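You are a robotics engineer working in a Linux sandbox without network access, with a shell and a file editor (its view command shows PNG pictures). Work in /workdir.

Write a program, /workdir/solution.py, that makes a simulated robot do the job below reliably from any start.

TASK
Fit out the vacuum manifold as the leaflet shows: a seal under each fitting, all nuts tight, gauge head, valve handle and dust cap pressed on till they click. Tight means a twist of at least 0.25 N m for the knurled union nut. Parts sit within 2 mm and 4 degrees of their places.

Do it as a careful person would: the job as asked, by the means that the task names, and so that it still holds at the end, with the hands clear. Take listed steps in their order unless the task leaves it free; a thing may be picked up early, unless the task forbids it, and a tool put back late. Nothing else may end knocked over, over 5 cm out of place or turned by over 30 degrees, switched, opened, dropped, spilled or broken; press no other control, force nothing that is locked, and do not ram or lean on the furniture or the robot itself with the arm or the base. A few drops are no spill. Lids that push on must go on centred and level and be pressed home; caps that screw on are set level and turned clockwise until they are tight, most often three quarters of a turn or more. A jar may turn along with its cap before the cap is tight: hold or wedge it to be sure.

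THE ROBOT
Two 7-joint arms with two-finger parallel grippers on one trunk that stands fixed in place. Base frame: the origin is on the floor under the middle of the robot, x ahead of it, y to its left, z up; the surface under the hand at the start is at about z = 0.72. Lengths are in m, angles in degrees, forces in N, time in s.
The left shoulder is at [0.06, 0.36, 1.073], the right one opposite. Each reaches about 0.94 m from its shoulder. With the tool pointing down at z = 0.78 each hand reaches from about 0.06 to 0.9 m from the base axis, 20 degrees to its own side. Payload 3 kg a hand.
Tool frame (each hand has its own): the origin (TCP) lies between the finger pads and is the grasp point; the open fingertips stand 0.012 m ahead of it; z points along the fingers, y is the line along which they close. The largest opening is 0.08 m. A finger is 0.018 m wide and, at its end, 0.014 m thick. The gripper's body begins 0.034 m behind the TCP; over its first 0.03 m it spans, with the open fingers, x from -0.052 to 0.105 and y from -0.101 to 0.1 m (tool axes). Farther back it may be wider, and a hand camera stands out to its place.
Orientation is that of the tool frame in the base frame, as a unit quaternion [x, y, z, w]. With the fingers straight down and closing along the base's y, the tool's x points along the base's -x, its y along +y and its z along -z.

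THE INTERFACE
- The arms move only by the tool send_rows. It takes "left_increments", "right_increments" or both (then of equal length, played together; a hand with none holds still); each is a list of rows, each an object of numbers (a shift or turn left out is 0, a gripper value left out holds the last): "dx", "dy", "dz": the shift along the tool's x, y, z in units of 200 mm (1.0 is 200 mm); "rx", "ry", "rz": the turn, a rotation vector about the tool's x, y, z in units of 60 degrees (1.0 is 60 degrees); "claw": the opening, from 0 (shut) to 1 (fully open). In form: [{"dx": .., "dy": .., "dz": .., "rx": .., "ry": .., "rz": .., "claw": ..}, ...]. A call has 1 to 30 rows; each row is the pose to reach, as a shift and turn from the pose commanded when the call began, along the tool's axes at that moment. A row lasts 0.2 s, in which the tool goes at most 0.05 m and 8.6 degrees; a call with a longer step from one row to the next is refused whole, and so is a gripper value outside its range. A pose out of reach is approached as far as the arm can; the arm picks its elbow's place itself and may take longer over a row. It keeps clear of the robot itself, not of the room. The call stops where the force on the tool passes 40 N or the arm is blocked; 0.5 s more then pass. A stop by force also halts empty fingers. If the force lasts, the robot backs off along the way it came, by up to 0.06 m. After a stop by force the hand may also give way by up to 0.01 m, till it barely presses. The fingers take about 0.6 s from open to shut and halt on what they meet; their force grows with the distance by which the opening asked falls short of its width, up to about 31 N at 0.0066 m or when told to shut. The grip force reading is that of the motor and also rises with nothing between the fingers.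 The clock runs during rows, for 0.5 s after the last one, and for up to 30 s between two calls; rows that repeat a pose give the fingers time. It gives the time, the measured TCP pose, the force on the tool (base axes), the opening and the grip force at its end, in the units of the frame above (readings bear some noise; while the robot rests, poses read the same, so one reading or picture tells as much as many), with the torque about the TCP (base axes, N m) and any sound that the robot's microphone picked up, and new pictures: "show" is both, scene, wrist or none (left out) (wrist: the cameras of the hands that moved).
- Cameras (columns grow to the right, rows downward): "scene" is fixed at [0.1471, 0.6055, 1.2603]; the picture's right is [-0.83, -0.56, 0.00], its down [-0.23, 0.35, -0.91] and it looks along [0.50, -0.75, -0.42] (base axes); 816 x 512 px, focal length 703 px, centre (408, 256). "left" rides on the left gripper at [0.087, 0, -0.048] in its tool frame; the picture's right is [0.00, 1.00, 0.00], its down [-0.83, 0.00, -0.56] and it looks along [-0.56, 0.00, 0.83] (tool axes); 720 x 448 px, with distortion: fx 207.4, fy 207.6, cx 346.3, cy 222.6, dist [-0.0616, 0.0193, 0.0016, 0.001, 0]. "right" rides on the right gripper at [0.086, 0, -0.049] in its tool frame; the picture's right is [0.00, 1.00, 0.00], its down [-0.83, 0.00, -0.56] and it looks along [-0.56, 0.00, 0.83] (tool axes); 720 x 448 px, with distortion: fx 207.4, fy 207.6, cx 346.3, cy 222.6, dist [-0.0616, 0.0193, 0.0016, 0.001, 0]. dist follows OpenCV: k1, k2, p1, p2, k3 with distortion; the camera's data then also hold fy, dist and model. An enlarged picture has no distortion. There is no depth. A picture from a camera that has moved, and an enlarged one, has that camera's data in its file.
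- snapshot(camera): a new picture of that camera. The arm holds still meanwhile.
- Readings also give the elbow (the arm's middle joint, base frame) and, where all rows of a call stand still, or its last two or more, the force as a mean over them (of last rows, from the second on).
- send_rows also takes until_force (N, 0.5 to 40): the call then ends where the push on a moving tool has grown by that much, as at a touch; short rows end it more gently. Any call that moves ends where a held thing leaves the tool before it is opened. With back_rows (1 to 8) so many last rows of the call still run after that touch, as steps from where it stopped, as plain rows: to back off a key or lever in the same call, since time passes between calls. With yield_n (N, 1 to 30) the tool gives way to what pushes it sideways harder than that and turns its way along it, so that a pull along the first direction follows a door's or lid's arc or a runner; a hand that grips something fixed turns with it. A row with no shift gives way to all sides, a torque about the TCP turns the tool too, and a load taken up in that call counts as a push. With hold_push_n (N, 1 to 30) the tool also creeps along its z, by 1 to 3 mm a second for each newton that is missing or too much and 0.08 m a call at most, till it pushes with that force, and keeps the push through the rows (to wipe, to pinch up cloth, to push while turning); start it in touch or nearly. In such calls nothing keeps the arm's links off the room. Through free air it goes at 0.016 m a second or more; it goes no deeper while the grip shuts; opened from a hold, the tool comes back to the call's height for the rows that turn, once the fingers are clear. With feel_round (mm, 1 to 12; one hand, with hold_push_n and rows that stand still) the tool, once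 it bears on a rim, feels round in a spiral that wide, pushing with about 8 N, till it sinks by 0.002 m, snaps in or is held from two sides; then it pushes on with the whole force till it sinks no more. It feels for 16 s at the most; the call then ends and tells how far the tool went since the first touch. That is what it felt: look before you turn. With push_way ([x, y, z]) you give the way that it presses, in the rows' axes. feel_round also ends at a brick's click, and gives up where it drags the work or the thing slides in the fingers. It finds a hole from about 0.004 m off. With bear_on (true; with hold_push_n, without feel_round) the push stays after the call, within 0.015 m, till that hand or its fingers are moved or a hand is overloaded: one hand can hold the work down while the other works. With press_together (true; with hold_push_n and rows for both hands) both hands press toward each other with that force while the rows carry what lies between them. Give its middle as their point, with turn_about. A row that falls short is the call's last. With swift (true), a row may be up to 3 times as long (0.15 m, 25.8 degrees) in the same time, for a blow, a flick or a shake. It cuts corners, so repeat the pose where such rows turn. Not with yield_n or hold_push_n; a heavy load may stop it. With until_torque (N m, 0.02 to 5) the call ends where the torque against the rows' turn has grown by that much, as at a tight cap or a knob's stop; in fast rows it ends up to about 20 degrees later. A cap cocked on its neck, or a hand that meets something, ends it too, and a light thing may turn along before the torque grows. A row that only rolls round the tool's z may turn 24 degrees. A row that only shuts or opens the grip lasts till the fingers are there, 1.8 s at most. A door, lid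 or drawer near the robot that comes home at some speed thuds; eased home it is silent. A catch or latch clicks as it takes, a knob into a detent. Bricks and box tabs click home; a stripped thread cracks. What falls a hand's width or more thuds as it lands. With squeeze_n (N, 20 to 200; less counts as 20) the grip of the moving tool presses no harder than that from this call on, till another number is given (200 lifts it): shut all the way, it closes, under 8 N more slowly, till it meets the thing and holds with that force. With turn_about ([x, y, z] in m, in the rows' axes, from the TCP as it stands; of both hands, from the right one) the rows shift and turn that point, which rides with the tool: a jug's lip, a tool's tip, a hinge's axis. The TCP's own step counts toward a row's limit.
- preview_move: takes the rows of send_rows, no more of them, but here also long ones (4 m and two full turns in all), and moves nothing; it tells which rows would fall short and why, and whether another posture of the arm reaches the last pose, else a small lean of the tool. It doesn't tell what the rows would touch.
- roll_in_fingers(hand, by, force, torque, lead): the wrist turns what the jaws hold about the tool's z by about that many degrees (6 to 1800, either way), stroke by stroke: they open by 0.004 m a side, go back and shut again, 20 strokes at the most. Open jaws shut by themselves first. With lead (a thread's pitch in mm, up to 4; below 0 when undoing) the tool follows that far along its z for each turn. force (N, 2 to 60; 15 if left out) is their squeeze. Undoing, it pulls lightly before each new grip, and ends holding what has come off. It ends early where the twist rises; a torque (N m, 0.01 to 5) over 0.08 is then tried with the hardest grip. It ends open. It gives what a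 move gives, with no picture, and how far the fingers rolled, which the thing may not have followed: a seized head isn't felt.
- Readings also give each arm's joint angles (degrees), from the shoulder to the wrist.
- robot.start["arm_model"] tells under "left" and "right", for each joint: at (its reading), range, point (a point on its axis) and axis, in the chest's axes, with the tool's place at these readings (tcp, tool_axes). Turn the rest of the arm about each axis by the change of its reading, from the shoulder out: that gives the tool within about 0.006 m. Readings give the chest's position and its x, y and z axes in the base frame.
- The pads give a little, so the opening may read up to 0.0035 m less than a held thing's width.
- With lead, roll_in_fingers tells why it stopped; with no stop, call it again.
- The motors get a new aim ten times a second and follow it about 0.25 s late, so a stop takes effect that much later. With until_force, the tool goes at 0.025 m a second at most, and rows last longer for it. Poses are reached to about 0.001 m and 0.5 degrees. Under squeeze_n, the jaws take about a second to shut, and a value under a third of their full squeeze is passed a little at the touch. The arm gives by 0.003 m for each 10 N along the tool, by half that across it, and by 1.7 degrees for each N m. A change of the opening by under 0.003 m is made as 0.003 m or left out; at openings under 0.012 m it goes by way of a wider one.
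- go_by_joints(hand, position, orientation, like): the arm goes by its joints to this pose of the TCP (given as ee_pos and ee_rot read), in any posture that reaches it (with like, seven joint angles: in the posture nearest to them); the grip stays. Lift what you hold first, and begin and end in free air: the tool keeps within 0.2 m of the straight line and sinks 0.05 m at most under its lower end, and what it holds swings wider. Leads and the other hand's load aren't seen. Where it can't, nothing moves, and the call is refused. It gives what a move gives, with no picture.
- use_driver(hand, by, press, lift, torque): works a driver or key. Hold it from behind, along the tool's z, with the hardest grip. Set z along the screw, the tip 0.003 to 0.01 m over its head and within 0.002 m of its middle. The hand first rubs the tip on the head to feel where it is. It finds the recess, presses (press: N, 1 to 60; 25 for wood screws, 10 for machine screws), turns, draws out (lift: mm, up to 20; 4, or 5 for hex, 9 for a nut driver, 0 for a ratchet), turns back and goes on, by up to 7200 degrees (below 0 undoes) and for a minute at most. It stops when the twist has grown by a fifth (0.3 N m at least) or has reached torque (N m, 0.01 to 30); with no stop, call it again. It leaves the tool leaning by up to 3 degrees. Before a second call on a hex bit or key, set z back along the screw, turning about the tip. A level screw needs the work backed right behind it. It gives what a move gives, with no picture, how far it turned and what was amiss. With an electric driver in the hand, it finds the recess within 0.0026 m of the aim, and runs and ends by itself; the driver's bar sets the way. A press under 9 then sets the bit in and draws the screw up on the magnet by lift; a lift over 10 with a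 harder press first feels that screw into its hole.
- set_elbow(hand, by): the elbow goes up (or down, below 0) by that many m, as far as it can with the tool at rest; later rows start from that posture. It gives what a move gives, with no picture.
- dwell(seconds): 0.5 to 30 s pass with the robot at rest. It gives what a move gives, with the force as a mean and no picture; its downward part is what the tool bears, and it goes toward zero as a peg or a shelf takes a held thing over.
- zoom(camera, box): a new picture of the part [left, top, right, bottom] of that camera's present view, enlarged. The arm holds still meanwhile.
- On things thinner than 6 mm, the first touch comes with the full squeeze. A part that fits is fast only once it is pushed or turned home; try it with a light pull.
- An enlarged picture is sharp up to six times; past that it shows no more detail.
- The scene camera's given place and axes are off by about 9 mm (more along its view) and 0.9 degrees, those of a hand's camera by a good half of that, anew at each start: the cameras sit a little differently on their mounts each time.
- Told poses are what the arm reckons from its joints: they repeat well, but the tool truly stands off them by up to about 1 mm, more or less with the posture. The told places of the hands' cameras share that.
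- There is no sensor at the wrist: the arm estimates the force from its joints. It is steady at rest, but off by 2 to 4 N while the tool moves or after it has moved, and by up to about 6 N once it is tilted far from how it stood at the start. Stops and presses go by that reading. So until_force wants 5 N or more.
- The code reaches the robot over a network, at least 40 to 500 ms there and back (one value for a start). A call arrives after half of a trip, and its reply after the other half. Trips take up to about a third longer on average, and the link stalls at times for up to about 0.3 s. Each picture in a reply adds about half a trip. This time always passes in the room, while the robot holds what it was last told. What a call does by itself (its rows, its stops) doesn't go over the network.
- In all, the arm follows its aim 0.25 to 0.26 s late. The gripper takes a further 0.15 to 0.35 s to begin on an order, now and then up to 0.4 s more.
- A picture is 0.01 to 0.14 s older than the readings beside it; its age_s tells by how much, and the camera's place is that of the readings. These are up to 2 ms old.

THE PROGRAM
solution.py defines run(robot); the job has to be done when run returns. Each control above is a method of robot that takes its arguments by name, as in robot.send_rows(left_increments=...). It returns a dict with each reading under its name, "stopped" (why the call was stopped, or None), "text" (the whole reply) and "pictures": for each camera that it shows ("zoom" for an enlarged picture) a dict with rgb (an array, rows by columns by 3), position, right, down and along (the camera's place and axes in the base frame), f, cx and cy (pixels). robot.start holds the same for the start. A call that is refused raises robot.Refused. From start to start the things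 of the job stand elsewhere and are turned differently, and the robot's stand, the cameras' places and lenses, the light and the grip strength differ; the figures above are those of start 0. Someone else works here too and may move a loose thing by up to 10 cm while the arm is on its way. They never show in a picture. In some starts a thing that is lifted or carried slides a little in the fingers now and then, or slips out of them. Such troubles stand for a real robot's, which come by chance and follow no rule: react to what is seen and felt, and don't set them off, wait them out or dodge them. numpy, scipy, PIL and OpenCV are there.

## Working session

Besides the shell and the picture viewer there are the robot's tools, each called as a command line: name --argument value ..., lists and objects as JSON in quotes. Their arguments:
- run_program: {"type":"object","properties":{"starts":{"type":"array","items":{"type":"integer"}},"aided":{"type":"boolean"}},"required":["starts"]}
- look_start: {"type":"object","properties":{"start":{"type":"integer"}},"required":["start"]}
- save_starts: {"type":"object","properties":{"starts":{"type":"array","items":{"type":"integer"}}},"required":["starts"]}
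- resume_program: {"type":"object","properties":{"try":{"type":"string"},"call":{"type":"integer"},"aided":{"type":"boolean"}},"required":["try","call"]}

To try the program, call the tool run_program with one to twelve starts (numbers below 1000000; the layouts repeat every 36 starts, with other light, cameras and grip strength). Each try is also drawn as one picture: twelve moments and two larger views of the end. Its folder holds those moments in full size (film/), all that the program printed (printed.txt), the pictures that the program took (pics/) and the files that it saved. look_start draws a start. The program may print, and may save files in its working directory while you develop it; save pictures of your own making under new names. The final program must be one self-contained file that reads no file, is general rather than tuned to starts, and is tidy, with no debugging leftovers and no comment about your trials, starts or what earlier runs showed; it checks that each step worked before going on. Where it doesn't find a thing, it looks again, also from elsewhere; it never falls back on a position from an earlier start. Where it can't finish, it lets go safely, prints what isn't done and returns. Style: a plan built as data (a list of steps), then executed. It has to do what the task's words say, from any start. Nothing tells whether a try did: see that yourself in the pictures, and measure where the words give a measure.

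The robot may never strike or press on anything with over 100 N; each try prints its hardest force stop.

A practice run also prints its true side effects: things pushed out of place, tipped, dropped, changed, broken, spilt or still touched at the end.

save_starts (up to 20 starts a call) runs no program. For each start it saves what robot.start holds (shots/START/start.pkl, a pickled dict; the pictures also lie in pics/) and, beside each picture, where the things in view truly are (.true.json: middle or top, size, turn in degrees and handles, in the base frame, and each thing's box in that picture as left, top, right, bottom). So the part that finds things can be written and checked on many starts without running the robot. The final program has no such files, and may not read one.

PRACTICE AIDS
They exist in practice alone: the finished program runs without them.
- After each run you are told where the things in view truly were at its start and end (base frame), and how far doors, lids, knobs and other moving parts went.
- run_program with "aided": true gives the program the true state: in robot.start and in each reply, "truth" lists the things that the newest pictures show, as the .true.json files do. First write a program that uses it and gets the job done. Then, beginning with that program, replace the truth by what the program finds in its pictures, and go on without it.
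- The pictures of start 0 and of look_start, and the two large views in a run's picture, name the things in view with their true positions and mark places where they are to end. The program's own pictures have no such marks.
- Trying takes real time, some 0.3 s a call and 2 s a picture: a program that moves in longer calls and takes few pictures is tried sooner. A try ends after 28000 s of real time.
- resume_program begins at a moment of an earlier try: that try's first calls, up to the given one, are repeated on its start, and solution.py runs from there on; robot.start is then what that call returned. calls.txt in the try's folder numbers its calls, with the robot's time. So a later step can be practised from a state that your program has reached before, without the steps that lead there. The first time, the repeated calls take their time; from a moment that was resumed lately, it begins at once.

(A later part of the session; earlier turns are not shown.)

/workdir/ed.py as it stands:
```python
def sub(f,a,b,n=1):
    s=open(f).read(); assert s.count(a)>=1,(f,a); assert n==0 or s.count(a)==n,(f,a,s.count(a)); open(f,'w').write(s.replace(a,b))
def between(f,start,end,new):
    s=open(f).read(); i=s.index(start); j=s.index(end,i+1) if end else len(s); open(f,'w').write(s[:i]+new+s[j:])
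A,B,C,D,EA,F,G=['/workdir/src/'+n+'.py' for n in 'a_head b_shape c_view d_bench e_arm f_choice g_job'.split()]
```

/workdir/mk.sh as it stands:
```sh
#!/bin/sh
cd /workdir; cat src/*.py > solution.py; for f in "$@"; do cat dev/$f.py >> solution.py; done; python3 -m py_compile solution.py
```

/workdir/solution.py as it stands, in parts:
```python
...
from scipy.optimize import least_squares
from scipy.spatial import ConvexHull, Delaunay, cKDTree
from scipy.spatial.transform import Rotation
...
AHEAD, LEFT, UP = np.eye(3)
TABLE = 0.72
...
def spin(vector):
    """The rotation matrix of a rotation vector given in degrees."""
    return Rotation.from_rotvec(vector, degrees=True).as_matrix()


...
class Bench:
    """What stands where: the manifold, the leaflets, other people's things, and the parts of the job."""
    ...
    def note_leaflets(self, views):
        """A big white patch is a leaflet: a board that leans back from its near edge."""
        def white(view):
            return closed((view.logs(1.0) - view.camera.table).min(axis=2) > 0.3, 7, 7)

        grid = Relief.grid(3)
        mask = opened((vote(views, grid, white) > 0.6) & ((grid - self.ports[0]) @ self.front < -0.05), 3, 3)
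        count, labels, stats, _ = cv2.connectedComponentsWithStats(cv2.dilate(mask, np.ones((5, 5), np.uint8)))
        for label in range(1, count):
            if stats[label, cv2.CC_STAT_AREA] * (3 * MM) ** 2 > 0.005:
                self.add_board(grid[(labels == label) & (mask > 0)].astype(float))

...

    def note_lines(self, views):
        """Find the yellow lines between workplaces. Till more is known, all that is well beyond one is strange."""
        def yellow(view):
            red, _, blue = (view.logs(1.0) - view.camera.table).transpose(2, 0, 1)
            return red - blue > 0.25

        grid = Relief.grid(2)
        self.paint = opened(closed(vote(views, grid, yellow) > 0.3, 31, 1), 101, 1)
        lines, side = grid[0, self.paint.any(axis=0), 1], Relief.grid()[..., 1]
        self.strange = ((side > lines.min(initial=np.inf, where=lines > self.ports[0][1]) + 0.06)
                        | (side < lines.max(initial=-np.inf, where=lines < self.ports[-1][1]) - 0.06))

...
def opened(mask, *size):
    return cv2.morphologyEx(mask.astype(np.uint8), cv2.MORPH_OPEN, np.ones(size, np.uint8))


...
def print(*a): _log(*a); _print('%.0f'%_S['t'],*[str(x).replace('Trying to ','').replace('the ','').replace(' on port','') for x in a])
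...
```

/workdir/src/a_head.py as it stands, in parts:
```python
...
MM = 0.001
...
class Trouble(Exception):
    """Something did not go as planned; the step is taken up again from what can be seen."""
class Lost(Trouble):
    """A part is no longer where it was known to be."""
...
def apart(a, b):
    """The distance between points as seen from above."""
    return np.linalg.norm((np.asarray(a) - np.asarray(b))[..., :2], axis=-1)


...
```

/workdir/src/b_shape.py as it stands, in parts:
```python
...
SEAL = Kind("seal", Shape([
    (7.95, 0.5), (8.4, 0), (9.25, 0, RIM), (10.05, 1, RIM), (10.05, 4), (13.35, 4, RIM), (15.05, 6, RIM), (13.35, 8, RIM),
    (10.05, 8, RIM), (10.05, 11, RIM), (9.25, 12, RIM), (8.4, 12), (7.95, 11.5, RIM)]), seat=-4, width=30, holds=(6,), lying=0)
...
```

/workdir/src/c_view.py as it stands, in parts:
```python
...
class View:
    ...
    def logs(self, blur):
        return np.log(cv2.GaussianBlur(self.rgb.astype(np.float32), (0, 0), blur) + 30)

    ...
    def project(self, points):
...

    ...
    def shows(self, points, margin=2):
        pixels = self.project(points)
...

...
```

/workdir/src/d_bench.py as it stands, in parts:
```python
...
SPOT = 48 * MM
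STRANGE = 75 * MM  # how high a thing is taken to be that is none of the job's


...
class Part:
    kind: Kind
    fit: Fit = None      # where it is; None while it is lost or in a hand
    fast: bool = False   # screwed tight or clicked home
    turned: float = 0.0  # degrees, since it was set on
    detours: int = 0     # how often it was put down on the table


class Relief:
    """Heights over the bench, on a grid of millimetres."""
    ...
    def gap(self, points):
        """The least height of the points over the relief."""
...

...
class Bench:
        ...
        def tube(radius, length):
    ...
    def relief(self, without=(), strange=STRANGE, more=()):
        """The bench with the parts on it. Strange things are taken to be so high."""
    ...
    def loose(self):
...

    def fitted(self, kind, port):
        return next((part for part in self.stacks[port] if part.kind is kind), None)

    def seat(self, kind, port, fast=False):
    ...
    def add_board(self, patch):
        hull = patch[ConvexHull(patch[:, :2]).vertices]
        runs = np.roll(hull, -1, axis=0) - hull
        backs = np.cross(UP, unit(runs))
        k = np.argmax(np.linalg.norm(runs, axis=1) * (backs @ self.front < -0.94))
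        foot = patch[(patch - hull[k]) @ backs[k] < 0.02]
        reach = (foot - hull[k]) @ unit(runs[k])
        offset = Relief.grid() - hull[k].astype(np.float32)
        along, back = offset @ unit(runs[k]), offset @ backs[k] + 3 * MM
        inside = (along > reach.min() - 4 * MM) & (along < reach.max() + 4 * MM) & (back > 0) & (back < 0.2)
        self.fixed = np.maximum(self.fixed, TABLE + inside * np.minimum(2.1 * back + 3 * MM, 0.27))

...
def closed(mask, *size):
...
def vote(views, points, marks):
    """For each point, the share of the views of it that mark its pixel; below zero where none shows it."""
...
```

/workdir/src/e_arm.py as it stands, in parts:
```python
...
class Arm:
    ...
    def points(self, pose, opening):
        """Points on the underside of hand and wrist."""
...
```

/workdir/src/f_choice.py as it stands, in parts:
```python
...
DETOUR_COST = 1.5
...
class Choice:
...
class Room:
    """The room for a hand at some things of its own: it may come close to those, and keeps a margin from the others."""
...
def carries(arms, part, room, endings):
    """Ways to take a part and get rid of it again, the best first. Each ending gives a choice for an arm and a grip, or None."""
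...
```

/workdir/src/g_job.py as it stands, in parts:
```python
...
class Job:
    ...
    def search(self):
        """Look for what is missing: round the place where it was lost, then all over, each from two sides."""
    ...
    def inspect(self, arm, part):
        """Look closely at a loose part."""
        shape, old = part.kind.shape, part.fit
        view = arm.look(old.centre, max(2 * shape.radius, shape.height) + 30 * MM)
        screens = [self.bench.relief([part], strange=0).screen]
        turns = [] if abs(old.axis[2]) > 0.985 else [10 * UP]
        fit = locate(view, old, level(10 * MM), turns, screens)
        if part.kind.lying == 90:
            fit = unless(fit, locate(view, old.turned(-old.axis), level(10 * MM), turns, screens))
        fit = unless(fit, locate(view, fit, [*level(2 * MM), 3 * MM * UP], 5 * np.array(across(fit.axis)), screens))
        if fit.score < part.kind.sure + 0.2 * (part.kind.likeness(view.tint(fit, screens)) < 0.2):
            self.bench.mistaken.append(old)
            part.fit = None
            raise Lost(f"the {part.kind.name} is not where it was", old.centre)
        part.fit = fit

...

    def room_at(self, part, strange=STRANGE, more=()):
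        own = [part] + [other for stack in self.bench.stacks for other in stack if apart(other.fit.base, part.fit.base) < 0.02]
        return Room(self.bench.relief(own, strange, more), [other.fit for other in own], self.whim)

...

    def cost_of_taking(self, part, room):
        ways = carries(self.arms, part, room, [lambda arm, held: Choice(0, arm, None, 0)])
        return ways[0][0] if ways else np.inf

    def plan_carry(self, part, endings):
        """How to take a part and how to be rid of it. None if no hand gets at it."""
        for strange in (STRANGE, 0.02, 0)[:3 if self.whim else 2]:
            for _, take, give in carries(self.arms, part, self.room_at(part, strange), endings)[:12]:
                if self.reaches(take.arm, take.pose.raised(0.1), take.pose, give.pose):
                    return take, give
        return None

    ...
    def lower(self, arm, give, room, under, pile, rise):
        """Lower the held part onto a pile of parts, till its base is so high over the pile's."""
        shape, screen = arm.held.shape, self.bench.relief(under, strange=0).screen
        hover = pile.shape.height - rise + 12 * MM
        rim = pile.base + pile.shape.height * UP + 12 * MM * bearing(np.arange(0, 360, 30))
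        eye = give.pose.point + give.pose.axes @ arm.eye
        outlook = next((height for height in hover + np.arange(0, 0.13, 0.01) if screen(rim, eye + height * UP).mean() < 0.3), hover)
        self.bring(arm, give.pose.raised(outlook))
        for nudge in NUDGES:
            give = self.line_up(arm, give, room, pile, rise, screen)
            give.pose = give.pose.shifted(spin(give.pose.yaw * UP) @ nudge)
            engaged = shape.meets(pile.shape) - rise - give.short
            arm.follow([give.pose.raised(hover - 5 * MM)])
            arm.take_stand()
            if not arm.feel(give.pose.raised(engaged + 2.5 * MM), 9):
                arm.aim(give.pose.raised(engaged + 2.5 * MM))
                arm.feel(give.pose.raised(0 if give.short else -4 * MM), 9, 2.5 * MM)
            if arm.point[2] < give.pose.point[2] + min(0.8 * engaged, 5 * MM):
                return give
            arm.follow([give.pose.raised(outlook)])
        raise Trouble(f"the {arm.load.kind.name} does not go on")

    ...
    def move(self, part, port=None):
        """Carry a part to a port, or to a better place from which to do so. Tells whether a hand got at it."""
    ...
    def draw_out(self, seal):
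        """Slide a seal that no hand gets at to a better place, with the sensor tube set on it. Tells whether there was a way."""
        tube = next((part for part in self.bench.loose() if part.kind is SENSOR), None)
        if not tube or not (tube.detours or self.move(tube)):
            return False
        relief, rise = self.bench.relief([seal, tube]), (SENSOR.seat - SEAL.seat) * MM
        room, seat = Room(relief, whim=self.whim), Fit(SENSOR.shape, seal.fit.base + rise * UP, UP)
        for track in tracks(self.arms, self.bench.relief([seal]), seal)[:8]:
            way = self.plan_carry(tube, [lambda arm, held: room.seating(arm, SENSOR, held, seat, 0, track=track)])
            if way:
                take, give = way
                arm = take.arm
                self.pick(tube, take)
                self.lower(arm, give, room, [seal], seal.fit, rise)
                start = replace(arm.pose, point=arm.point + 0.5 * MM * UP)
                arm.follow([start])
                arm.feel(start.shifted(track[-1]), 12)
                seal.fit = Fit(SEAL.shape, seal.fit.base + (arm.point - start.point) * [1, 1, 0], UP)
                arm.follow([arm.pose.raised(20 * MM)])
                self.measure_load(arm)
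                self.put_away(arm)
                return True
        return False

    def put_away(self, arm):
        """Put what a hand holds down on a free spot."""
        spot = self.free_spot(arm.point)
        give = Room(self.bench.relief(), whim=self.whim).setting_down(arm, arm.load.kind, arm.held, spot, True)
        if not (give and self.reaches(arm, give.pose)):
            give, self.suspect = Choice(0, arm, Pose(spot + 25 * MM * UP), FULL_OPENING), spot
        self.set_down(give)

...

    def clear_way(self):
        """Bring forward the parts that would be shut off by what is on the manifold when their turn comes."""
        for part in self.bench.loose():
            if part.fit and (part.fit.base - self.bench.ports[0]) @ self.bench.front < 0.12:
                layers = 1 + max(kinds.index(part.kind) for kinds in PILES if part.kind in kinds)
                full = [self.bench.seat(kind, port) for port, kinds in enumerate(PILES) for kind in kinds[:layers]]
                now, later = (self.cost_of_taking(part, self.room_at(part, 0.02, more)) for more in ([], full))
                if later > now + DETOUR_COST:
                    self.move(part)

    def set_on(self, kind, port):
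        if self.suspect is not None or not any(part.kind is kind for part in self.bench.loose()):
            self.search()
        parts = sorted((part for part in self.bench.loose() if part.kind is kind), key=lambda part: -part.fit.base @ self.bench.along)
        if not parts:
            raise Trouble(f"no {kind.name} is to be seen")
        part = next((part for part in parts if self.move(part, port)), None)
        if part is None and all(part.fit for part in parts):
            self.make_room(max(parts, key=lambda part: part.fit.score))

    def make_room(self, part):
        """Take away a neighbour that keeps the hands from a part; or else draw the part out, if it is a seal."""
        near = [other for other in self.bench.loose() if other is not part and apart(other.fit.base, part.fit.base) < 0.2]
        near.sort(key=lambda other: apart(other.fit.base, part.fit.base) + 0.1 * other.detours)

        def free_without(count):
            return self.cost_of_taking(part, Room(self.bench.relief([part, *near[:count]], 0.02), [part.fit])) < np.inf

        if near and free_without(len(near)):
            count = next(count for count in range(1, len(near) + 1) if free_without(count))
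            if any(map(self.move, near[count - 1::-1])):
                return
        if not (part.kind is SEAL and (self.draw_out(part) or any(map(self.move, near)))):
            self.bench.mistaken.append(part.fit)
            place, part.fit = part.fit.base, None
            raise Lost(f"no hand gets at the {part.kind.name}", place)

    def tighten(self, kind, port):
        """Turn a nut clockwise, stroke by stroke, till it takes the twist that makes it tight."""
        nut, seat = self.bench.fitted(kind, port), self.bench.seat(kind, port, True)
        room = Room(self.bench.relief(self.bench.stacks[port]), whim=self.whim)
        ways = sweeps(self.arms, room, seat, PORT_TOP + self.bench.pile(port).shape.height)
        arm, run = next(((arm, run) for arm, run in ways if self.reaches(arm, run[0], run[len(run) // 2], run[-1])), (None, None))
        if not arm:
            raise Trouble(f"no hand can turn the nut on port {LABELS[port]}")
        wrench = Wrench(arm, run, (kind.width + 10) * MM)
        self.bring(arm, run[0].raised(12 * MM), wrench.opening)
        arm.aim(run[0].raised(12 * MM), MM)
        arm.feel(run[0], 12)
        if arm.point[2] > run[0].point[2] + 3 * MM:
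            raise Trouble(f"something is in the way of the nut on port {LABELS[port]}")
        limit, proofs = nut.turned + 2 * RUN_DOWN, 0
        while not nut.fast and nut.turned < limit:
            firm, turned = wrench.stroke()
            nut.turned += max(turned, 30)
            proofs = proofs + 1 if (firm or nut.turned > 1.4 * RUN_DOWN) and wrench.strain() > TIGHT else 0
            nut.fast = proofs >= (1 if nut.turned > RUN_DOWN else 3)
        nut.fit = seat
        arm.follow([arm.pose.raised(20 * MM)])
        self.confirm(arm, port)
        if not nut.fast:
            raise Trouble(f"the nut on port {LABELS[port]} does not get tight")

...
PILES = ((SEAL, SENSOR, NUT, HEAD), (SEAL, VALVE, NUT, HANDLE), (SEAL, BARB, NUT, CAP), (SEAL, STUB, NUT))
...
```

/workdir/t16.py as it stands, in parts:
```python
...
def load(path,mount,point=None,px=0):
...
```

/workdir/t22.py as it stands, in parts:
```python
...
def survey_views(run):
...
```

```bash
cd /workdir && cp -r src src_026 && cat > e1.py <<'EOF'
from ed import *
sub(D,'''    detours: int = 0     # how often it was put down on the table
''','''    detours: int = 0     # how often it was put down on the table
    checked: Fit = None  # the last place of it that was checked for being shut off later
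''')
between(G,'    def clear_way(self):','    def tighten(self','''    def clear_way(self):
        """Bring forward the parts that would be shut off by what is on the manifold when their turn comes."""
        for part in 3 * self.bench.loose():
            if part.fit and part.fit is not part.checked:
                if not (self.shut_off(part) and (self.move(part) or self.make_room(part))):
                    part.checked = part.fit

    def set_on(self, kind, port):
        if self.suspect is not None or not any(part.kind is kind for part in self.bench.loose()):
            self.search()
        self.clear_way()
        parts = sorted((part for part in self.bench.loose() if part.kind is kind), key=lambda part: -part.fit.base @ self.bench.along)
        if not parts:
            raise Trouble(f"no {kind.name} is to be seen")
        if not any(self.move(part, port) for part in parts) and all(part.fit for part in parts):
            part = max(parts, key=lambda part: part.fit.score)
            if not self.make_room(part) and part.fit:
                raise self.bench.doubt(part, f"no hand gets at the {kind.name}")

''')
sub(G,'''    def put_away(self, arm):''','''    def make_room(self, part):
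        """Take away a neighbour that keeps the hands from a part; or else draw the part out, if it is a seal. Tells whether it did."""
        if not part.fit:
            return False
        near = [other for other in self.bench.loose() if other is not part and apart(other.fit.base, part.fit.base) < 0.2]
        near.sort(key=lambda other: apart(other.fit.base, part.fit.base) + 0.1 * other.detours)
        count = next((count for count in range(len(near)) if self.cost_of_taking(part, near[:count + 1]) < np.inf), None)
        if count is not None and any(map(self.move, near[count::-1])):
            return True
        return part.kind is SEAL and (self.draw_out(part) or any(map(self.move, near)))

    def put_away(self, arm):''')
between(G,'    def cost_of_taking(self','    def plan_carry(self','''    def cost_of_taking(self, part, without=(), more=()):
        """What the best grasp of a loose part costs, if some parts are gone and some more are there."""
        room = Room(self.bench.relief([part, *without], LOW_STRANGE, more), [part.fit], self.whim)
        ways = carries(self.arms, part, room, [lambda arm, held: Choice(0, arm, None, 0)])
        return ways[0][0] if ways else np.inf

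    def shut_off(self, part):
        """Whether a loose part will be much harder to take when the manifold is fitted out as far as its layer."""
        if (part.fit.base - self.bench.ports[0]) @ self.bench.front > 0.12 or part.detours > 2:
            return False
        layers = 1 + max(kinds.index(part.kind) for kinds in PILES if part.kind in kinds)
        full = [self.bench.seat(kind, port) for port, kinds in enumerate(PILES) for kind in kinds[:layers]]
        return any(self.cost_of_taking(part, gone, full) > self.cost_of_taking(part, gone) + DETOUR_COST for gone in ([], self.bench.loose()))

''')
sub(G,'''    def room_at(self, part, strange=STRANGE, more=()):''','''    def room_at(self, part, strange):''')
sub(G,'''Room(self.bench.relief(own, strange, more), [other.fit''','''Room(self.bench.relief(own, strange), [other.fit''')
sub(G,'''for strange in (STRANGE, 0.02, 0)''','''for strange in (STRANGE, LOW_STRANGE, 0)''')
sub(D,'''STRANGE = 75 * MM  # how high a thing is taken to be that is none of the job's
''','''STRANGE, LOW_STRANGE = 75 * MM, 20 * MM  # how high a thing is taken to be that is none of the job's: as a rule, and at need
''')
sub(G,'''            self.bench.mistaken.append(old)
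            part.fit = None
            raise Lost(f"the {part.kind.name} is not where it was", old.centre)
''','''            raise self.bench.doubt(part, f"the {part.kind.name} is not where it was")
''')
sub(D,'''    def fitted(self, kind, port):''','''    def doubt(self, part, text):
        """Forget where a part was taken to be, and give the trouble that has it looked for."""
        self.mistaken.append(part.fit)
        part.fit = None
        return Lost(text, self.mistaken[-1].centre)

    def fitted(self, kind, port):''')
sub(G,'''        if not tube or not (tube.detours or self.move(tube)):
            return False''','''        if not (tube and (tube.detours or self.move(tube)) and seal.fit):
            return False''')
sub(G,'''            if arm.point[2] < give.pose.point[2] + min(0.8 * engaged, 5 * MM):
''','''            propped = -Relief(fits=[pile]).gap(arm.points(give.pose, arm.opening))  # where the fingertips come down on the pile
            if arm.point[2] - give.pose.point[2] < max(min(0.8 * engaged, 4 * MM), propped + 2.5 * MM):
''')
EOF
python3 e1.py && ./mk.sh && cat t22.py t18.py t12.py | head -150; cat dev/trace.py
```

```text
# survey benchmark on recorded pictures
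from t18 import *
import os
note=Bench.note_leaflets
def survey_views(run):
    l=[x for x in open(f'runs/{run}/trace.txt') if ' survey [' in x][0]
    ms=[np.array([float(v) for v in s.split('])')[0].split(',')]) for s in l.split('array([')[1:]]
    vs=[load(pic(run,n)[:-4],ms[n>6]) for n in range(1,10)]
    tb=[np.median([v.logs(1.0)[::4,::4] for v in g],axis=(0,1,2)) for g in (vs[:6],vs[6:])]
    for n,v in enumerate(vs): v.camera.table=tb[n>5]
    return vs
if __name__=='__main__':
  for run in sys.argv[1:]:
    vs=survey_views(run); P=pickle.load(open(f'runs/{run}/bench.pkl','rb'))['P']; t=time.time()
    b=Bench(P,vs); got=[]
    for _ in range(2): identify(b,vs,upright=True); got.append(len(b.loose()))
    T=truth(int(run.split('start')[1])%36); bad=[]
    for p in b.loose():
        e=min(apart(c,p.fit.base) for n,c,_ in T if K[n] is p.kind)
        if e>0.006: bad.append((p.kind.name,p.fit.base[:2].round(2),round(p.fit.score,2)))
    print(run,got,'low',[(p.kind.name.split()[-1],round(p.fit.score,2)) for p in b.loose() if p.fit.score<0.45],'BAD',bad,'%.0fs'%(time.time()-t),flush=True)
# offline: identify lying parts in recorded pictures, and plan their recovery
from t12 import *
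from t14 import load
from pic import pic
def bench_of(run):
    B=pickle.load(open(f'runs/{run}/bench.pkl','rb')); i=int(run.split('start')[1]); j=Job(FakeRobot(i%36 if i%36 in (0,) else 0)); Bench.note_leaflets=lambda s,v:None
    b=j.bench=Bench(B['P'],[]); b.fixed=B['fixed']; _,lb,st,_=cv2.connectedComponentsWithStats(B['strange'].astype(np.uint8)); b.strange=B['strange']&(st[lb,4]>625)
    for n,base,ax,sc in B['parts']:
        p=next(p for p in b.missing() if p.kind.name==n); p.fit=Fit(p.kind.shape,base,ax,sc)
    j.table=Delaunay([p[:2] for p in (*b.ports,*(q.fit.base for q in b.loose()))])
    l=[x for x in open(f'runs/{run}/trace.txt') if ' survey [' in x][0]
    ms=[np.array([float(v) for v in s.split('])')[0].split(',')]) for s in l.split('array([')[1:]]
    return j,ms
def table(run,ns): return np.median([load(pic(run,n)[:-4],np.zeros(6)).logs(1.0)[::4,::4] for n in ns],axis=(0,1,2))
if __name__=='__main__':
  ims=[]
  for run,kind,ns,side in (('019_start19',VALVE,(49,50,52,53),0),('019_start21',SENSOR,(44,49,50),1)):
    j,ms=bench_of(run); b=j.bench; tb=table(run,range(1,7) if side==0 else range(7,10))
    part=next(p for p in b.parts if p.kind is kind)
    for n in ns:
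        v=load(pic(run,n)[:-4],ms[side]); v.camera.table=tb; part.fit=None; t=time.time()
        identify(b,[v],plainly=True); print(run,n,part.fit and (part.fit.centre,part.fit.axis,round(part.fit.score,2)),'%.1fs'%(time.time()-t))
        if part.fit:
            ims.append(draw(v,[part.fit],2,(300,300)))
            t=time.time(); w=j.plan_carry(part,[j.aside(part)]); print('   ',w and (desc(w[0]),desc(w[1]),w[1].rest.axis,upright_lean(w[0].held),w[0].held.centre),'%.1fs'%(time.time()-t))
  tile(ims,4,'v/a.png')
# offline planner test from truth
from vis import *
from truth import truth
import sys
class FakeRobot:
    def __init__(s,i): s.start=pickle.load(open(f'shots/{i}/start.pkl','rb'))
Arm.reaches=lambda s,*p: True
Job.park=Job.glance=lambda s,a: True
def make(i):
    B=pickle.load(open(f'v/bench{i}.pkl','rb')); j=Job(FakeRobot(i)); Bench.note_leaflets=lambda s,v:None
    b=j.bench=Bench(B['P'],[]); f=B['fixed'].copy()
    m=Relief(fits=[s[0].fit for s in b.stacks]).widened(2*MM).heights>TABLE+MM
    b.fixed=np.where(m,b.fixed,f)
    for n,c,t in truth(i):
        p=next(p for p in b.missing() if p.kind is K[n]); p.fit=Fit(p.kind.shape,np.r_[c[:2],TABLE],UP)
    j.table=Delaunay([p[:2] for p in (*b.ports,*(q.fit.base for q in b.loose()))])
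    return j
def desc(c): return '%s y%.0f l%.0f c%.1f'%(c.arm.side[0],c.pose.yaw,c.pose.lean,c.cost)
if __name__=='__main__':
  for i in [int(a) for a in sys.argv[1:]] or surveys():
    j=make(i); b=j.bench; out=[]; t0=time.time(); S={}
    def pick(part,take): take.arm.load=part; take.arm.held=take.held; part.fit=None; S['take']=take; take.arm.point=take.pose.point
    def note(give,tag):
        take=S['take']; part=give.arm.load
        if take.cost+give.cost>0.9: out.append(f'{part.kind.name.split()[-1]}: {desc(take)} > {tag} {desc(give)}')
    def set_down(give): note(give,'ASIDE'); give.arm.load.fit=give.rest; give.arm.load.detours+=1; give.arm.load=None
    def mount(give,port): note(give,port); p=give.arm.load; p.fit=b.seat(p.kind,port); b.stacks[port].append(p); give.arm.load=None
    def lower(arm,give,*a): note(give,'ON SEAL'); arm.pose=give.pose; arm.point=give.pose.point
    def feel(s,pose,*a): out.append('drag %s'%((pose.point-s.point)*1000).round()); s.pose=pose; s.point=pose.point
    j.pick,j.set_down,j.mount,j.lower=pick,set_down,mount,lower; Arm.feel=feel; Arm.aim=Arm.follow=lambda *a:None
    j.clear_way()
    for st in plan()[2:]:
        try:
            if st.action is Job.set_on:
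                for k in range(7):
                    if not st.done(j): st.do(j)
                if not st.done(j): raise Trouble('4 moves')
            elif st.action is Job.tighten:
                seat=b.seat(NUT,st.port,True); w=sweeps(j.arms,Room(b.relief(b.stacks[st.port])),seat,PORT_TOP+b.pile(st.port).shape.height)
                if not w or w[0][1][0].lean: out.append('T%d %s l%d %d..%d'%(st.port,w[0][0].side[0],w[0][1][0].lean,w[0][1][0].yaw,w[0][1][-1].yaw) if w else 'T NONE')
                b.fitted(NUT,st.port).fit=seat
        except Trouble as e:
            out.append('FAIL '+str(e)); p=next(p for p in b.missing()+b.loose() if p.kind is st.kind); p.fit=b.seat(p.kind,st.port); b.stacks[st.port].append(p)
    print(i,'%.0fs'%(time.time()-t0),b.ports[0][:2].round(3),' | '.join(out),flush=True)


# ======== DEV TRACE
import time as _time, traceback as _tb
np.set_printoptions(precision=1, suppress=True, linewidth=200)
_SHORT={'centring seal':SEAL,'sensor tube':SENSOR,'brass vent valve':VALVE,'copper hose barb':BARB,'blue blanking stub':STUB,'knurled union nut':NUT,'green gauge head':HEAD,'black valve handle':HANDLE,'red dust cap':CAP}
_S=dict(t=0,truth=[],fits=[],pic=0,call=0)
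_print=print; _F=open('trace.txt','w')
def _log(*a): _print('%6.1f'%_S['t'],*a,file=_F,flush=True)
def print(*a): _log(*a); _print('%.0f'%_S['t'],*[str(x).replace('Trying to ','').replace('the ','').replace(' on port','') for x in a])
class _Robot:
    def __init__(s,r): s.r=r; s.start=r.start; s.Refused=r.Refused
    def __getattr__(s,n):
        def f(**k):
            _S['call']+=1
            try: r=getattr(s.r,n)(**k)
            except s.Refused as e: _log('   REFUSED',n,str(e)[:150]); raise
            if 'time' in r and r['time']: _S['t']=r['time']
            if n=='zoom':
                _S['pic']+=1; t=r.get('truth') or []
                _S['truth']=t.get('things',t) if isinstance(t,dict) else t
            if n=='preview_move' and 'every row is in reach' not in r['text']: _log('  preview:',r['text'][:200].replace('\n',' '))
            if n=='go_by_joints' or n=='set_elbow': _log('   '+n,k['hand'][0],[round(q) for q in _S['j'][k['hand']+'_joint angles']],'>',[round(q) for q in r[k['hand']+'_joint angles']],r['stopped'] or '')
            if 'left_joint angles' in r: _S['j']=r
            _S['r']=r
            return r
        return f
def _true(kind,c):
    o=[o for o in _S['truth'] if _SHORT.get(o['name']) is kind]
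    if not o: return ''
    o=min(o,key=lambda o:np.linalg.norm(np.array(o['centre'])-c))
    return 'err %s tilt %s'%((c-o['centre'])/MM,o['tilt'])
_locate=locate
def locate(*a,**k):
    f=_locate(*a,**k); _S['fits'].append(f); _S['fits']=_S['fits'][-20:]; return f
def _wrap(cls,name,after=None,before=None):
    g=getattr(cls,name)
    def f(*a,**k):
        if before: before(*a,**k)
        r=None
        try:
            r=g(*a,**k); return r
        finally:
            if after:
                try: after(r,*a,**k)
                except Exception: _tb.print_exc()
    setattr(cls,name,f)
def _send(r,arm,poses,opening=None,**o):
    if not poses: return
    R=_S['r']; e=(arm.point-poses[-1].point)/MM
    if R.get('stopped') or R.get('heard') or 'until_torque' in o or (len(poses)==1 and (opening is not None or 0<arm.opening<0.047 and not arm.load and arm.opening>0.042 and arm.point[2]>0.8)) or np.linalg.norm(e)>3:
        _log('    send',arm.side[0],'n%d'%len(poses),'z %.1f'%(arm.point[2]/MM),'yaw %.0f'%arm.pose.yaw,'e',e,'f',arm.force,'tz %.2f'%arm.torque[2],'w %.1f'%(arm.opening/MM),list(o),(R.get('stopped') or '')[:105],'HEARD '+str(R['heard']) if R.get('heard') else '')
_wrap(Arm,'send',_send)
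def _d(c): return '%s y%.0f l%.0f c%.1f'%(c.arm.side[0],c.pose.yaw,c.pose.lean,c.cost)
_wrap(Job,'plan_carry',lambda r,j,p,e:_log(' carry',p.kind.name,p.fit.base/MM,'ax',p.fit.axis,(_d(r[0])+' > '+('ASIDE ' if r[1].rest else '')+_d(r[1])+' held %s'%(r[0].held.centre/MM)) if r else 'NONE','call',_S['call']))
_wrap(Job,'inspect',lambda r,j,a,p:_log('  inspect #%d'%_S['pic'],['%.2f'%f.score for f in _S['fits'][-2-(p.kind.lying==90):]],p.fit and (p.fit.base/MM,round(angle_between(p.fit.axis,UP))),_true(p.kind,(p.fit or _S['fits'][-1]).centre)))
def _ml(r,j,a):
    f=r or _S['fits'][-1]; _log('  load #%d %.2f sh %.2f'%(_S['pic'],f.score,f.share),'moved',(a.held.centre-_S['h0'].centre)/MM,'turn %.1f'%(upright_lean(a.held)-upright_lean(_S['h0'])),_true(a.load.kind,f.centre))
_wrap(Job,'measure_load',_ml,lambda j,a:_S.update(h0=a.held))
_wrap(Job,'line_up',lambda r,j,a,g,ro,pile,*x:_log('  pile #%d %.2f sh %.2f'%(_S['pic'],_S['fits'][-1].score,_S['fits'][-1].share),(_S['fits'][-1].base-pile.base)/MM,r and 'seat z %.1f'%(r.pose.point[2]/MM)))
def _cf(r,j,a,port):
    f=_S['fits'][-1]; _log('  confirm #%d %.2f sh %.2f'%(_S['pic'],f.score,f.share),(f.centre-_S['c0'].fit0.centre)/MM,'tilt %.1f'%angle_between(f.axis,UP),_true(_S['c0'].kind,f.centre))
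def _cf0(j,a,port): p=j.bench.stacks[port][-1]; p.fit0=p.fit; _S['c0']=p
_wrap(Job,'confirm',_cf,_cf0)
_wrap(Job,'survey',lambda r,j:_log(' survey',j.bench and (j.bench.ports[[0,3]]/MM).ravel(),[a.camera.mount*[1e3,1e3,1e3,10,10,10] for a in j.arms],'missing',j.bench and [p.kind.name for p in j.bench.missing()],'cpu %.0f'%_time.process_time()))
_wrap(Job,'search',lambda r,j:_log(' searched; missing',[p.kind.name for p in j.bench.missing()],'pic',_S['pic']))
import pickle as _pk
_wrap(Job,'survey',lambda r,j:_pk.dump(dict(P=j.bench.ports,fixed=j.bench.fixed,strange=j.bench.strange,parts=[(p.kind.name,p.fit.base,p.fit.axis,p.fit.score) for p in j.bench.loose()]),open('bench.pkl','wb')))
def _rc0(j,v): _S['before']=[(p,p.fit) for p in j.bench.loose()]; _S['fits']=[]
_wrap(Job,'recheck',lambda r,j,v:_log('  recheck #%d'%_S['pic'],['%.2f/%.1f'%(f.score,f.share) for f in _S['fits'] if f.score<0.4],[(p.kind.name,f.base/MM,_true(p.kind,f.centre)) for p,f in _S['before'] if not p.fit]),_rc0)
_identify=identify
def identify(b,v,**k):
    miss=b.missing(); _identify(b,v,**k)
    if 0<len(miss)<15: _log('  recognised',list(k),[(p.kind.name,p.fit.base/MM,p.fit.axis,'%.2f'%p.fit.score,_true(p.kind,p.fit.centre)) for p in miss if p.fit])
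_wrap(Wrench,'strain',lambda r,w:_log('  strain %.2f'%r))
_wrap(Job,'tighten',lambda r,j,k,port:_log('  turned',j.bench.fitted(k,port) and j.bench.fitted(k,port).turned))
_wrap(Arm,'travel',lambda r,a,g,*x:abs(a.joints[2])>40 and _log('   wound',a.side[0],[round(q) for q in a.joints],g.point/MM,'y%.0f l%.0f'%(g.yaw,g.lean)))
_wrap(Step,'do',None,lambda s,j:_log('STEP',s.text,'call',_S['call']))
_run=run
def run(robot):
    _run(_Robot(robot)); _log('END cpu %.0f'%_time.process_time())
```

```bash
cd /workdir && cat > e1.py <<'EOF'
from ed import *
sub(G,'''        count = next((count for count in range(len(near)) if self.cost_of_taking(part, near[:count + 1]) < np.inf), None)
        if count is not None and any(map(self.move, near[count::-1])):
            return True
''','''        if near and self.cost_of_taking(part, near) < np.inf:
            last = next(k for k in range(len(near)) if self.cost_of_taking(part, near[:k + 1]) < np.inf)
            if any(map(self.move, near[last::-1])):
                return True
''')
sub('t12.py','''Job.park=Job.glance=lambda s,a: True''','''Job.park=Job.glance=Job.ready=lambda s,a: True''')
sub('t12.py','''    j.pick,j.set_down''','''    j.measure_load=lambda a:None
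    j.pick,j.set_down''')
EOF
python3 e1.py && ./mk.sh && ls v/bench*.pkl | wc -l && (timeout 550 python3 t12.py 30 8 34 32 33 > v/p1.txt 2>&1 & timeout 550 python3 t12.py 35 19 21 27 31 > v/p2.txt 2>&1; wait; cat v/p1.txt v/p2.txt | cut -c1-900)
```

```text
21
30 23s [ 0.775 -0.033] cap: l y0 l28 c2.0 > ASIDE l y0 l28 c2.6 | barb: r y30 l10 c0.9 > 2 r y0 l10 c0.4 | handle: l y-50 l0 c0.5 > ASIDE l y0 l0 c1.5
8 89s [ 0.825 -0.033] seal: l y0 l0 c0.1 > ASIDE l y0 l0 c1.5 | seal: r y0 l10 c0.4 > 0 r y20 l10 c0.9 | tube: r y0 l0 c0.0 > ASIDE r y0 l0 c1.5 | tube: r y0 l28 c1.1 > ON SEAL r y0 l28 c3.1 | drag [   0. -270.    0.] | tube: r y0 l28 c1.1 > ASIDE r y0 l28 c2.6 | seal: r y-10 l20 c1.1 > 3 r y10 l20 c0.8 | tube: r y0 l10 c0.4 > 0 r y20 l10 c0.8 | barb: l y0 l0 c0.0 > ASIDE l y0 l0 c1.5 | nut: r y0 l0 c0.0 > ASIDE r y0 l0 c1.5 | nut: r y0 l10 c0.4 > 0 r y10 l10 c0.8 | T0 l l28 0..-72 | T1 r l5 96..36 | head: r y0 l10 c0.4 > 0 r y20 l10 c0.7 | cap: l y0 l0 c0.0 > ASIDE l y0 l0 c1.5
34 76s [ 0.825 -0.033] head: r y0 l28 c1.9 > ASIDE r y30 l28 c2.7 | seal: l y0 l0 c0.0 > ASIDE l y0 l0 c1.5 | seal: l y0 l0 c0.0 > ASIDE l y0 l0 c1.5 | seal: r y10 l10 c0.4 > 0 r y20 l10 c0.9 | tube: r y0 l10 c0.4 > 0 r y20 l10 c0.8 | nut: l y0 l0 c0.0 > ASIDE l y0 l0 c1.5 | nut: r y0 l10 c0.4 > 0 r y10 l10 c0.8 | T0 l l28 0..-72 | T1 r l5 96..36 | nut: r y-10 l20 c1.3 > 3 r y20 l20 c0.8 | head: r y0 l10 c0.4 > 0 r y20 l10 c0.7 | handle: l y-40 l20 c1.3 > ASIDE l y0 l20 c2.3
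Traceback (most recent call last):
  File "/workdir/t12.py", line 21, in <module>
    j=make(i); b=j.bench; out=[]; t0=time.time(); S={}
  File "/workdir/t12.py", line 10, in make
    B=pickle.load(open(f'v/bench{i}.pkl','rb')); j=Job(FakeRobot(i)); Bench.note_leaflets=lambda s,v:None
                  ~~~~^^^^^^^^^^^^^^^^^^^^^^^^
FileNotFoundError: [Errno 2] No such file or directory: 'v/bench32.pkl'
Traceback (most recent call last):
  File "/workdir/t12.py", line 21, in <module>
    j=make(i); b=j.bench; out=[]; t0=time.time(); S={}
  File "/workdir/t12.py", line 10, in make
    B=pickle.load(open(f'v/bench{i}.pkl','rb')); j=Job(FakeRobot(i)); Bench.note_leaflets=lambda s,v:None
                  ~~~~^^^^^^^^^^^^^^^^^^^^^^^^
FileNotFoundError: [Errno 2] No such file or directory: 'v/bench35.pkl'
```

```bash
cd /workdir && cat > t23.py <<'EOF'
from t22 import *
import glob
runs=sys.argv[1:]
ims=[]
for run in runs:
    vs=survey_views(run); B=pickle.load(open(f'runs/{run}/bench.pkl','rb')); P=B['P']
    grid=Relief.grid(3)
    row=[]
    for test in (lambda d:d.min(axis=2)>0.3, lambda d:(d.mean(axis=2)>0.25)&(d.min(axis=2)>0.1)):
        v=vote(vs,grid,lambda view:closed(test(view.logs(1.0)-view.camera.table),7,7))
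        row.append(np.clip(v,0,1)[130:,:][::-1,::-1]*255)
    # mosaic
    mos=np.zeros(grid.shape[:2]+(3,),np.float32); dist=np.full(grid.shape[:2],9.0)
    for view in vs:
        d=np.where(view.shows(grid),apart(grid,view.eye),9); im=cv2.remap(view.rgb,view.project(grid).astype(np.float32),None,cv2.INTER_LINEAR)
        m=d<dist; mos[m]=im[m]; dist[m]=d[m]
    row=[np.repeat(r[...,None],3,2) for r in row]+[mos[130:][::-1,::-1]]
    ims.append(np.hstack(row))
from PIL import Image
Image.fromarray(np.vstack(ims).astype(np.uint8)).save('v/a.png')
EOF
python3 t23.py 026_start60 026_start66 025_start19 019_start31 026_start44
```

```text
(no output)
```

View /workdir/v/a.png

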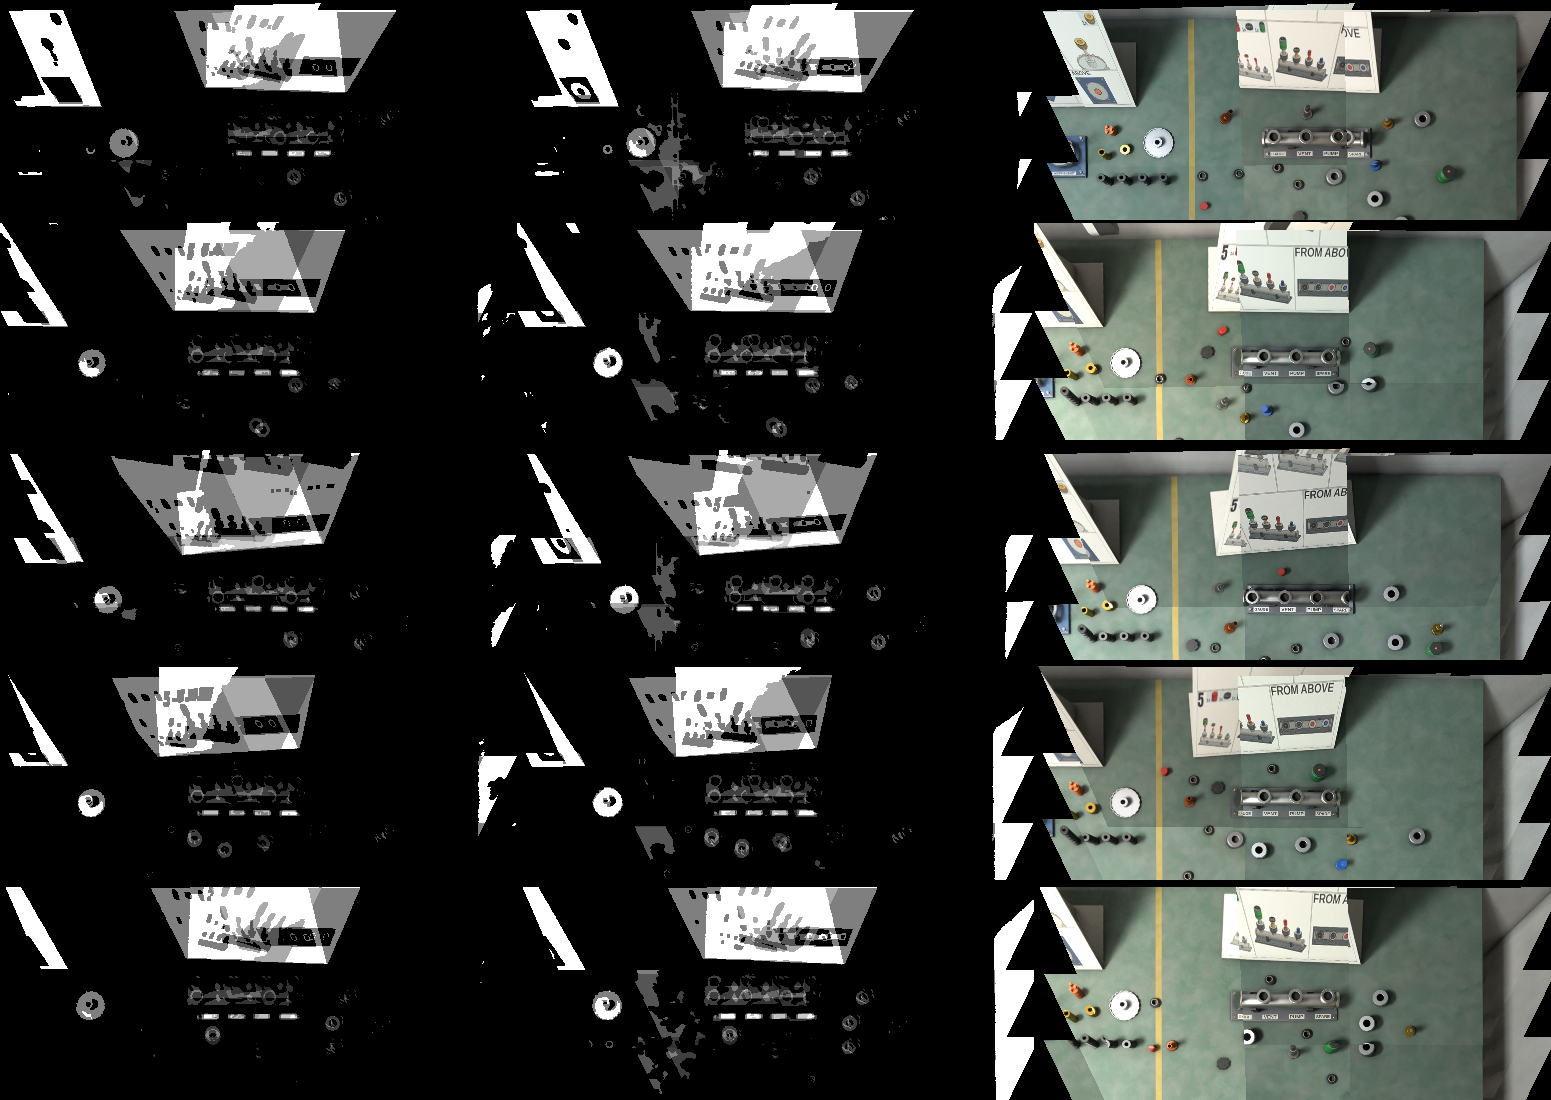

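```bash
cd /workdir && cat > e1.py <<'EOF'
from ed import *
between(D,'''        mask = opened((vote(views, grid, white)''','''    def note_lines''','''        mask = opened((vote(views, grid, white) > 0.3) & ((grid - self.ports[0]) @ self.front < -0.05), 3, 3)
        count, labels, stats, _ = cv2.connectedComponentsWithStats(mask)
        for label in range(1, count):
            if stats[label, cv2.CC_STAT_AREA] * (3 * MM) ** 2 > 0.005:
                columns = np.flatnonzero((labels == label).any(axis=0))
                self.add_board(grid[(labels[:, columns] == label).argmax(axis=0), columns].astype(float))

    def add_board(self, edge):
        """Stand a board on the longest straight stretch of a patch's near edge."""
        backs = np.array([spin(turn * UP) @ -self.front for turn in np.arange(-20, 20, 0.5)])
        depths = backs @ edge.T
        in_line = np.abs(depths[:, :, None] - depths[:, None]) < 3 * MM
        turn, k = np.unravel_index(in_line.sum(axis=2).argmax(), depths.shape)
        offset, run = Relief.grid() - edge[k].astype(np.float32), np.cross(UP, backs[turn])
        along, back, reach = offset @ run, offset @ backs[turn] + 5 * MM, (edge[in_line[turn, k]] - edge[k]) @ run
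        inside = (along > reach.min() - 8 * MM) & (along < reach.max() + 8 * MM) & (back > 0) & (back < 0.2)
        self.fixed = np.maximum(self.fixed, TABLE + inside * np.minimum(2.1 * back + 3 * MM, 0.27))

''')
sub(A,'from scipy.spatial import ConvexHull, Delaunay, cKDTree','from scipy.spatial import Delaunay, cKDTree')
EOF
python3 e1.py && ./mk.sh && cat > t24.py <<'EOF'
import solution as S0
keep=S0.Bench.note_leaflets
from t22 import *
import glob
def foot(fixed,P):
    # near edge of boards in front of own manifold
    g=Relief.grid(); m=(fixed>TABLE+0.08)
    n,lb,st,_=cv2.connectedComponentsWithStats(m.astype(np.uint8)); out=[]
    for l in range(1,n):
        pts=g[lb==l]
        if len(pts)>3000 and pts[:,1].min()<P[0][1]+0.1:
            y0,y1=pts[:,1].min(),pts[:,1].max()
            xs=[pts[np.abs(pts[:,1]-y)<0.002,0].min() for y in (P[0][1],P[3][1]) if y0<y<y1]
            out.append('y %.0f..%.0f w%.0f x %s'%(y0*1e3,y1*1e3,(y1-y0)*1e3,(np.array(xs)*1e3).round()))
    return out
for d in sorted(glob.glob('runs/02[456]_start*'))+sorted(glob.glob('runs/019_start*')):
    run=d.split('/')[1]
    try: vs=survey_views(run)
    except Exception as e: continue
    B=pickle.load(open(f'runs/{run}/bench.pkl','rb')); b=Bench(B['P'],vs)
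    print(run,foot(B['fixed'],B['P']),'=>',foot(b.fixed,B['P']),flush=True)
EOF
python3 t24.py
```

```text
025_start10 ['y -860..-836 w24 x []', 'y -337..85 w422 x [848. 842.]', 'y -33..40 w73 x []'] => ['y -346..98 w444 x [848. 841.]', 'y -928..-857 w71 x []']
025_start19 ['y -905..-875 w30 x []', 'y -367..71 w438 x [899. 918.]'] => ['y -376..75 w451 x [898. 916.]']
025_start21 ['y -869..-836 w33 x []', 'y -350..73 w423 x [842. 835.]'] => ['y -867..-831 w36 x []', 'y -360..86 w446 x [842. 835.]']
025_start4 ['y -299..140 w439 x [922. 915.]'] => ['y -309..137 w446 x [919. 913.]']
025_start6 ['y -444..-3 w441 x [805. 840.]'] => ['y -455..6 w461 x [806. 840.]']
025_start7 ['y -908..-833 w75 x []', 'y -461..-36 w425 x [896.]'] => ['y -906..-828 w78 x []', 'y -468..-26 w442 x [887. 892.]']
025_start8 ['y -932..-836 w96 x []', 'y -389..34 w423 x [997. 987.]'] => ['y -403..46 w449 x [998. 987.]']
025_start9 ['y -869..-839 w30 x []', 'y -339..82 w421 x [857. 853.]', 'y -260..-105 w155 x []', 'y -90..36 w126 x [1076.]'] => ['y -353..95 w448 x [857. 851.]', 'y -934..-777 w157 x []']
026_start44 ['y -391..37 w428 x [996. 984.]'] => ['y -399..49 w448 x [995. 984.]']
026_start47 ['y -450..-15 w435 x [853. 827.]'] => ['y -455..-4 w451 x [851. 826.]']
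026_start50 ['y -869..-836 w33 x []', 'y -465..-23 w442 x [856. 815.]', 'y -427..-97 w330 x [1010.]'] => ['y -867..-831 w36 x []', 'y -476..-15 w461 x [802. 814.]']
026_start53 ['y -887..-839 w48 x []', 'y -302..121 w423 x [923. 930.]'] => ['y -878..-780 w98 x []', 'y -315..130 w445 x [921. 926.]']
026_start59 ['y -418..16 w434 x [821. 839.]'] => ['y -430..24 w454 x [820. 839.]']
026_start60 ['y -444..-17 w427 x [966. 959.]'] => ['y -450..-8 w442 x [964. 954.]']
026_start62 ['y -893..-836 w57 x []', 'y -340..82 w422 x [838. 832.]', 'y -222..28 w250 x [1048.]'] => ['y -891..-831 w60 x []', 'y -350..95 w445 x [837. 832.]']
026_start63 ['y -437..-13 w424 x [838. 842.]'] => ['y -447..-3 w444 x [837. 842.]']
026_start64 ['y -335..82 w417 x [832. 834.]', 'y -269..-84 w185 x [1177.]', 'y -61..29 w90 x [1045.]'] => ['y -349..95 w444 x [833. 833.]']
026_start65 ['y -374..57 w431 x [860. 843.]'] => ['y -385..69 w454 x [860. 841.]']
026_start66 ['y -348..-143 w205 x [957.]', 'y -108..76 w184 x [961.]'] => ['y -357..89 w446 x [959. 956.]']
026_start70 ['y -314..111 w425 x [988. 994.]'] => ['y -327..120 w447 x [987. 992.]']
019_start12 ['y -860..-830 w30 x []', 'y -376..49 w425 x [818. 829.]'] => ['y -380..62 w442 x [816. 827.]', 'y -915..-879 w36 x []']
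019_start13 ['y -255..172 w427 x [874.]'] => ['y -268..181 w449 x [872. 888.]']
019_start15 ['y -869..-839 w30 x []', 'y -276..154 w430 x [874. 899.]', 'y -131..78 w209 x [1151.]'] => ['y -291..164 w455 x [873. 897.]', 'y -950..-834 w116 x []']
019_start16 ['y -869..-845 w24 x []', 'y -278..133 w411 x [838. 838.]'] => ['y -296..146 w442 x [838. 835.]']
019_start18 ['y -416..9 w425 x [834. 839.]'] => ['y -426..19 w445 x [832. 838.]']
019_start19 ['y -367..70 w437 x [899. 918.]'] => ['y -379..75 w454 x [897. 916.]']
019_start20 ['y -875..-842 w33 x []', 'y -350..73 w423 x [880. 890.]'] => ['y -945..-771 w174 x []', 'y -362..87 w449 x [877. 889.]']
019_start21 ['y -869..-839 w30 x []', 'y -353..73 w426 x [842. 836.]'] => ['y -364..83 w447 x [841. 833.]', 'y -934..-844 w90 x []']
019_start22 ['y -367..64 w431 x [830. 853.]', 'y -857..-833 w24 x []'] => ['y -372..75 w447 x [829. 851.]']
019_start25 ['y -425..1 w426 x [844. 844.]'] => ['y -438..7 w445 x [842. 844.]']
019_start31 ['y -893..-833 w60 x []', 'y -36..158 w194 x [966.]', 'y -292..-131 w161 x [966.]'] => ['y -917..-768 w149 x []', 'y -305..146 w451 x [950. 964.]']
019_start8 ['y -935..-833 w102 x []', 'y -389..36 w425 x [997. 987.]'] => ['y -403..49 w452 x [998. 986.]']
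```

```bash
cd /workdir && python3 - <<'EOF'
from ed import *
sub(D,'(along > reach.min() - 8 * MM) & (along < reach.max() + 8 * MM)','(along > reach.min() - 4 * MM) & (along < reach.max() + 4 * MM)')
EOF
./mk.sh trace
```

```text
(no output)
```

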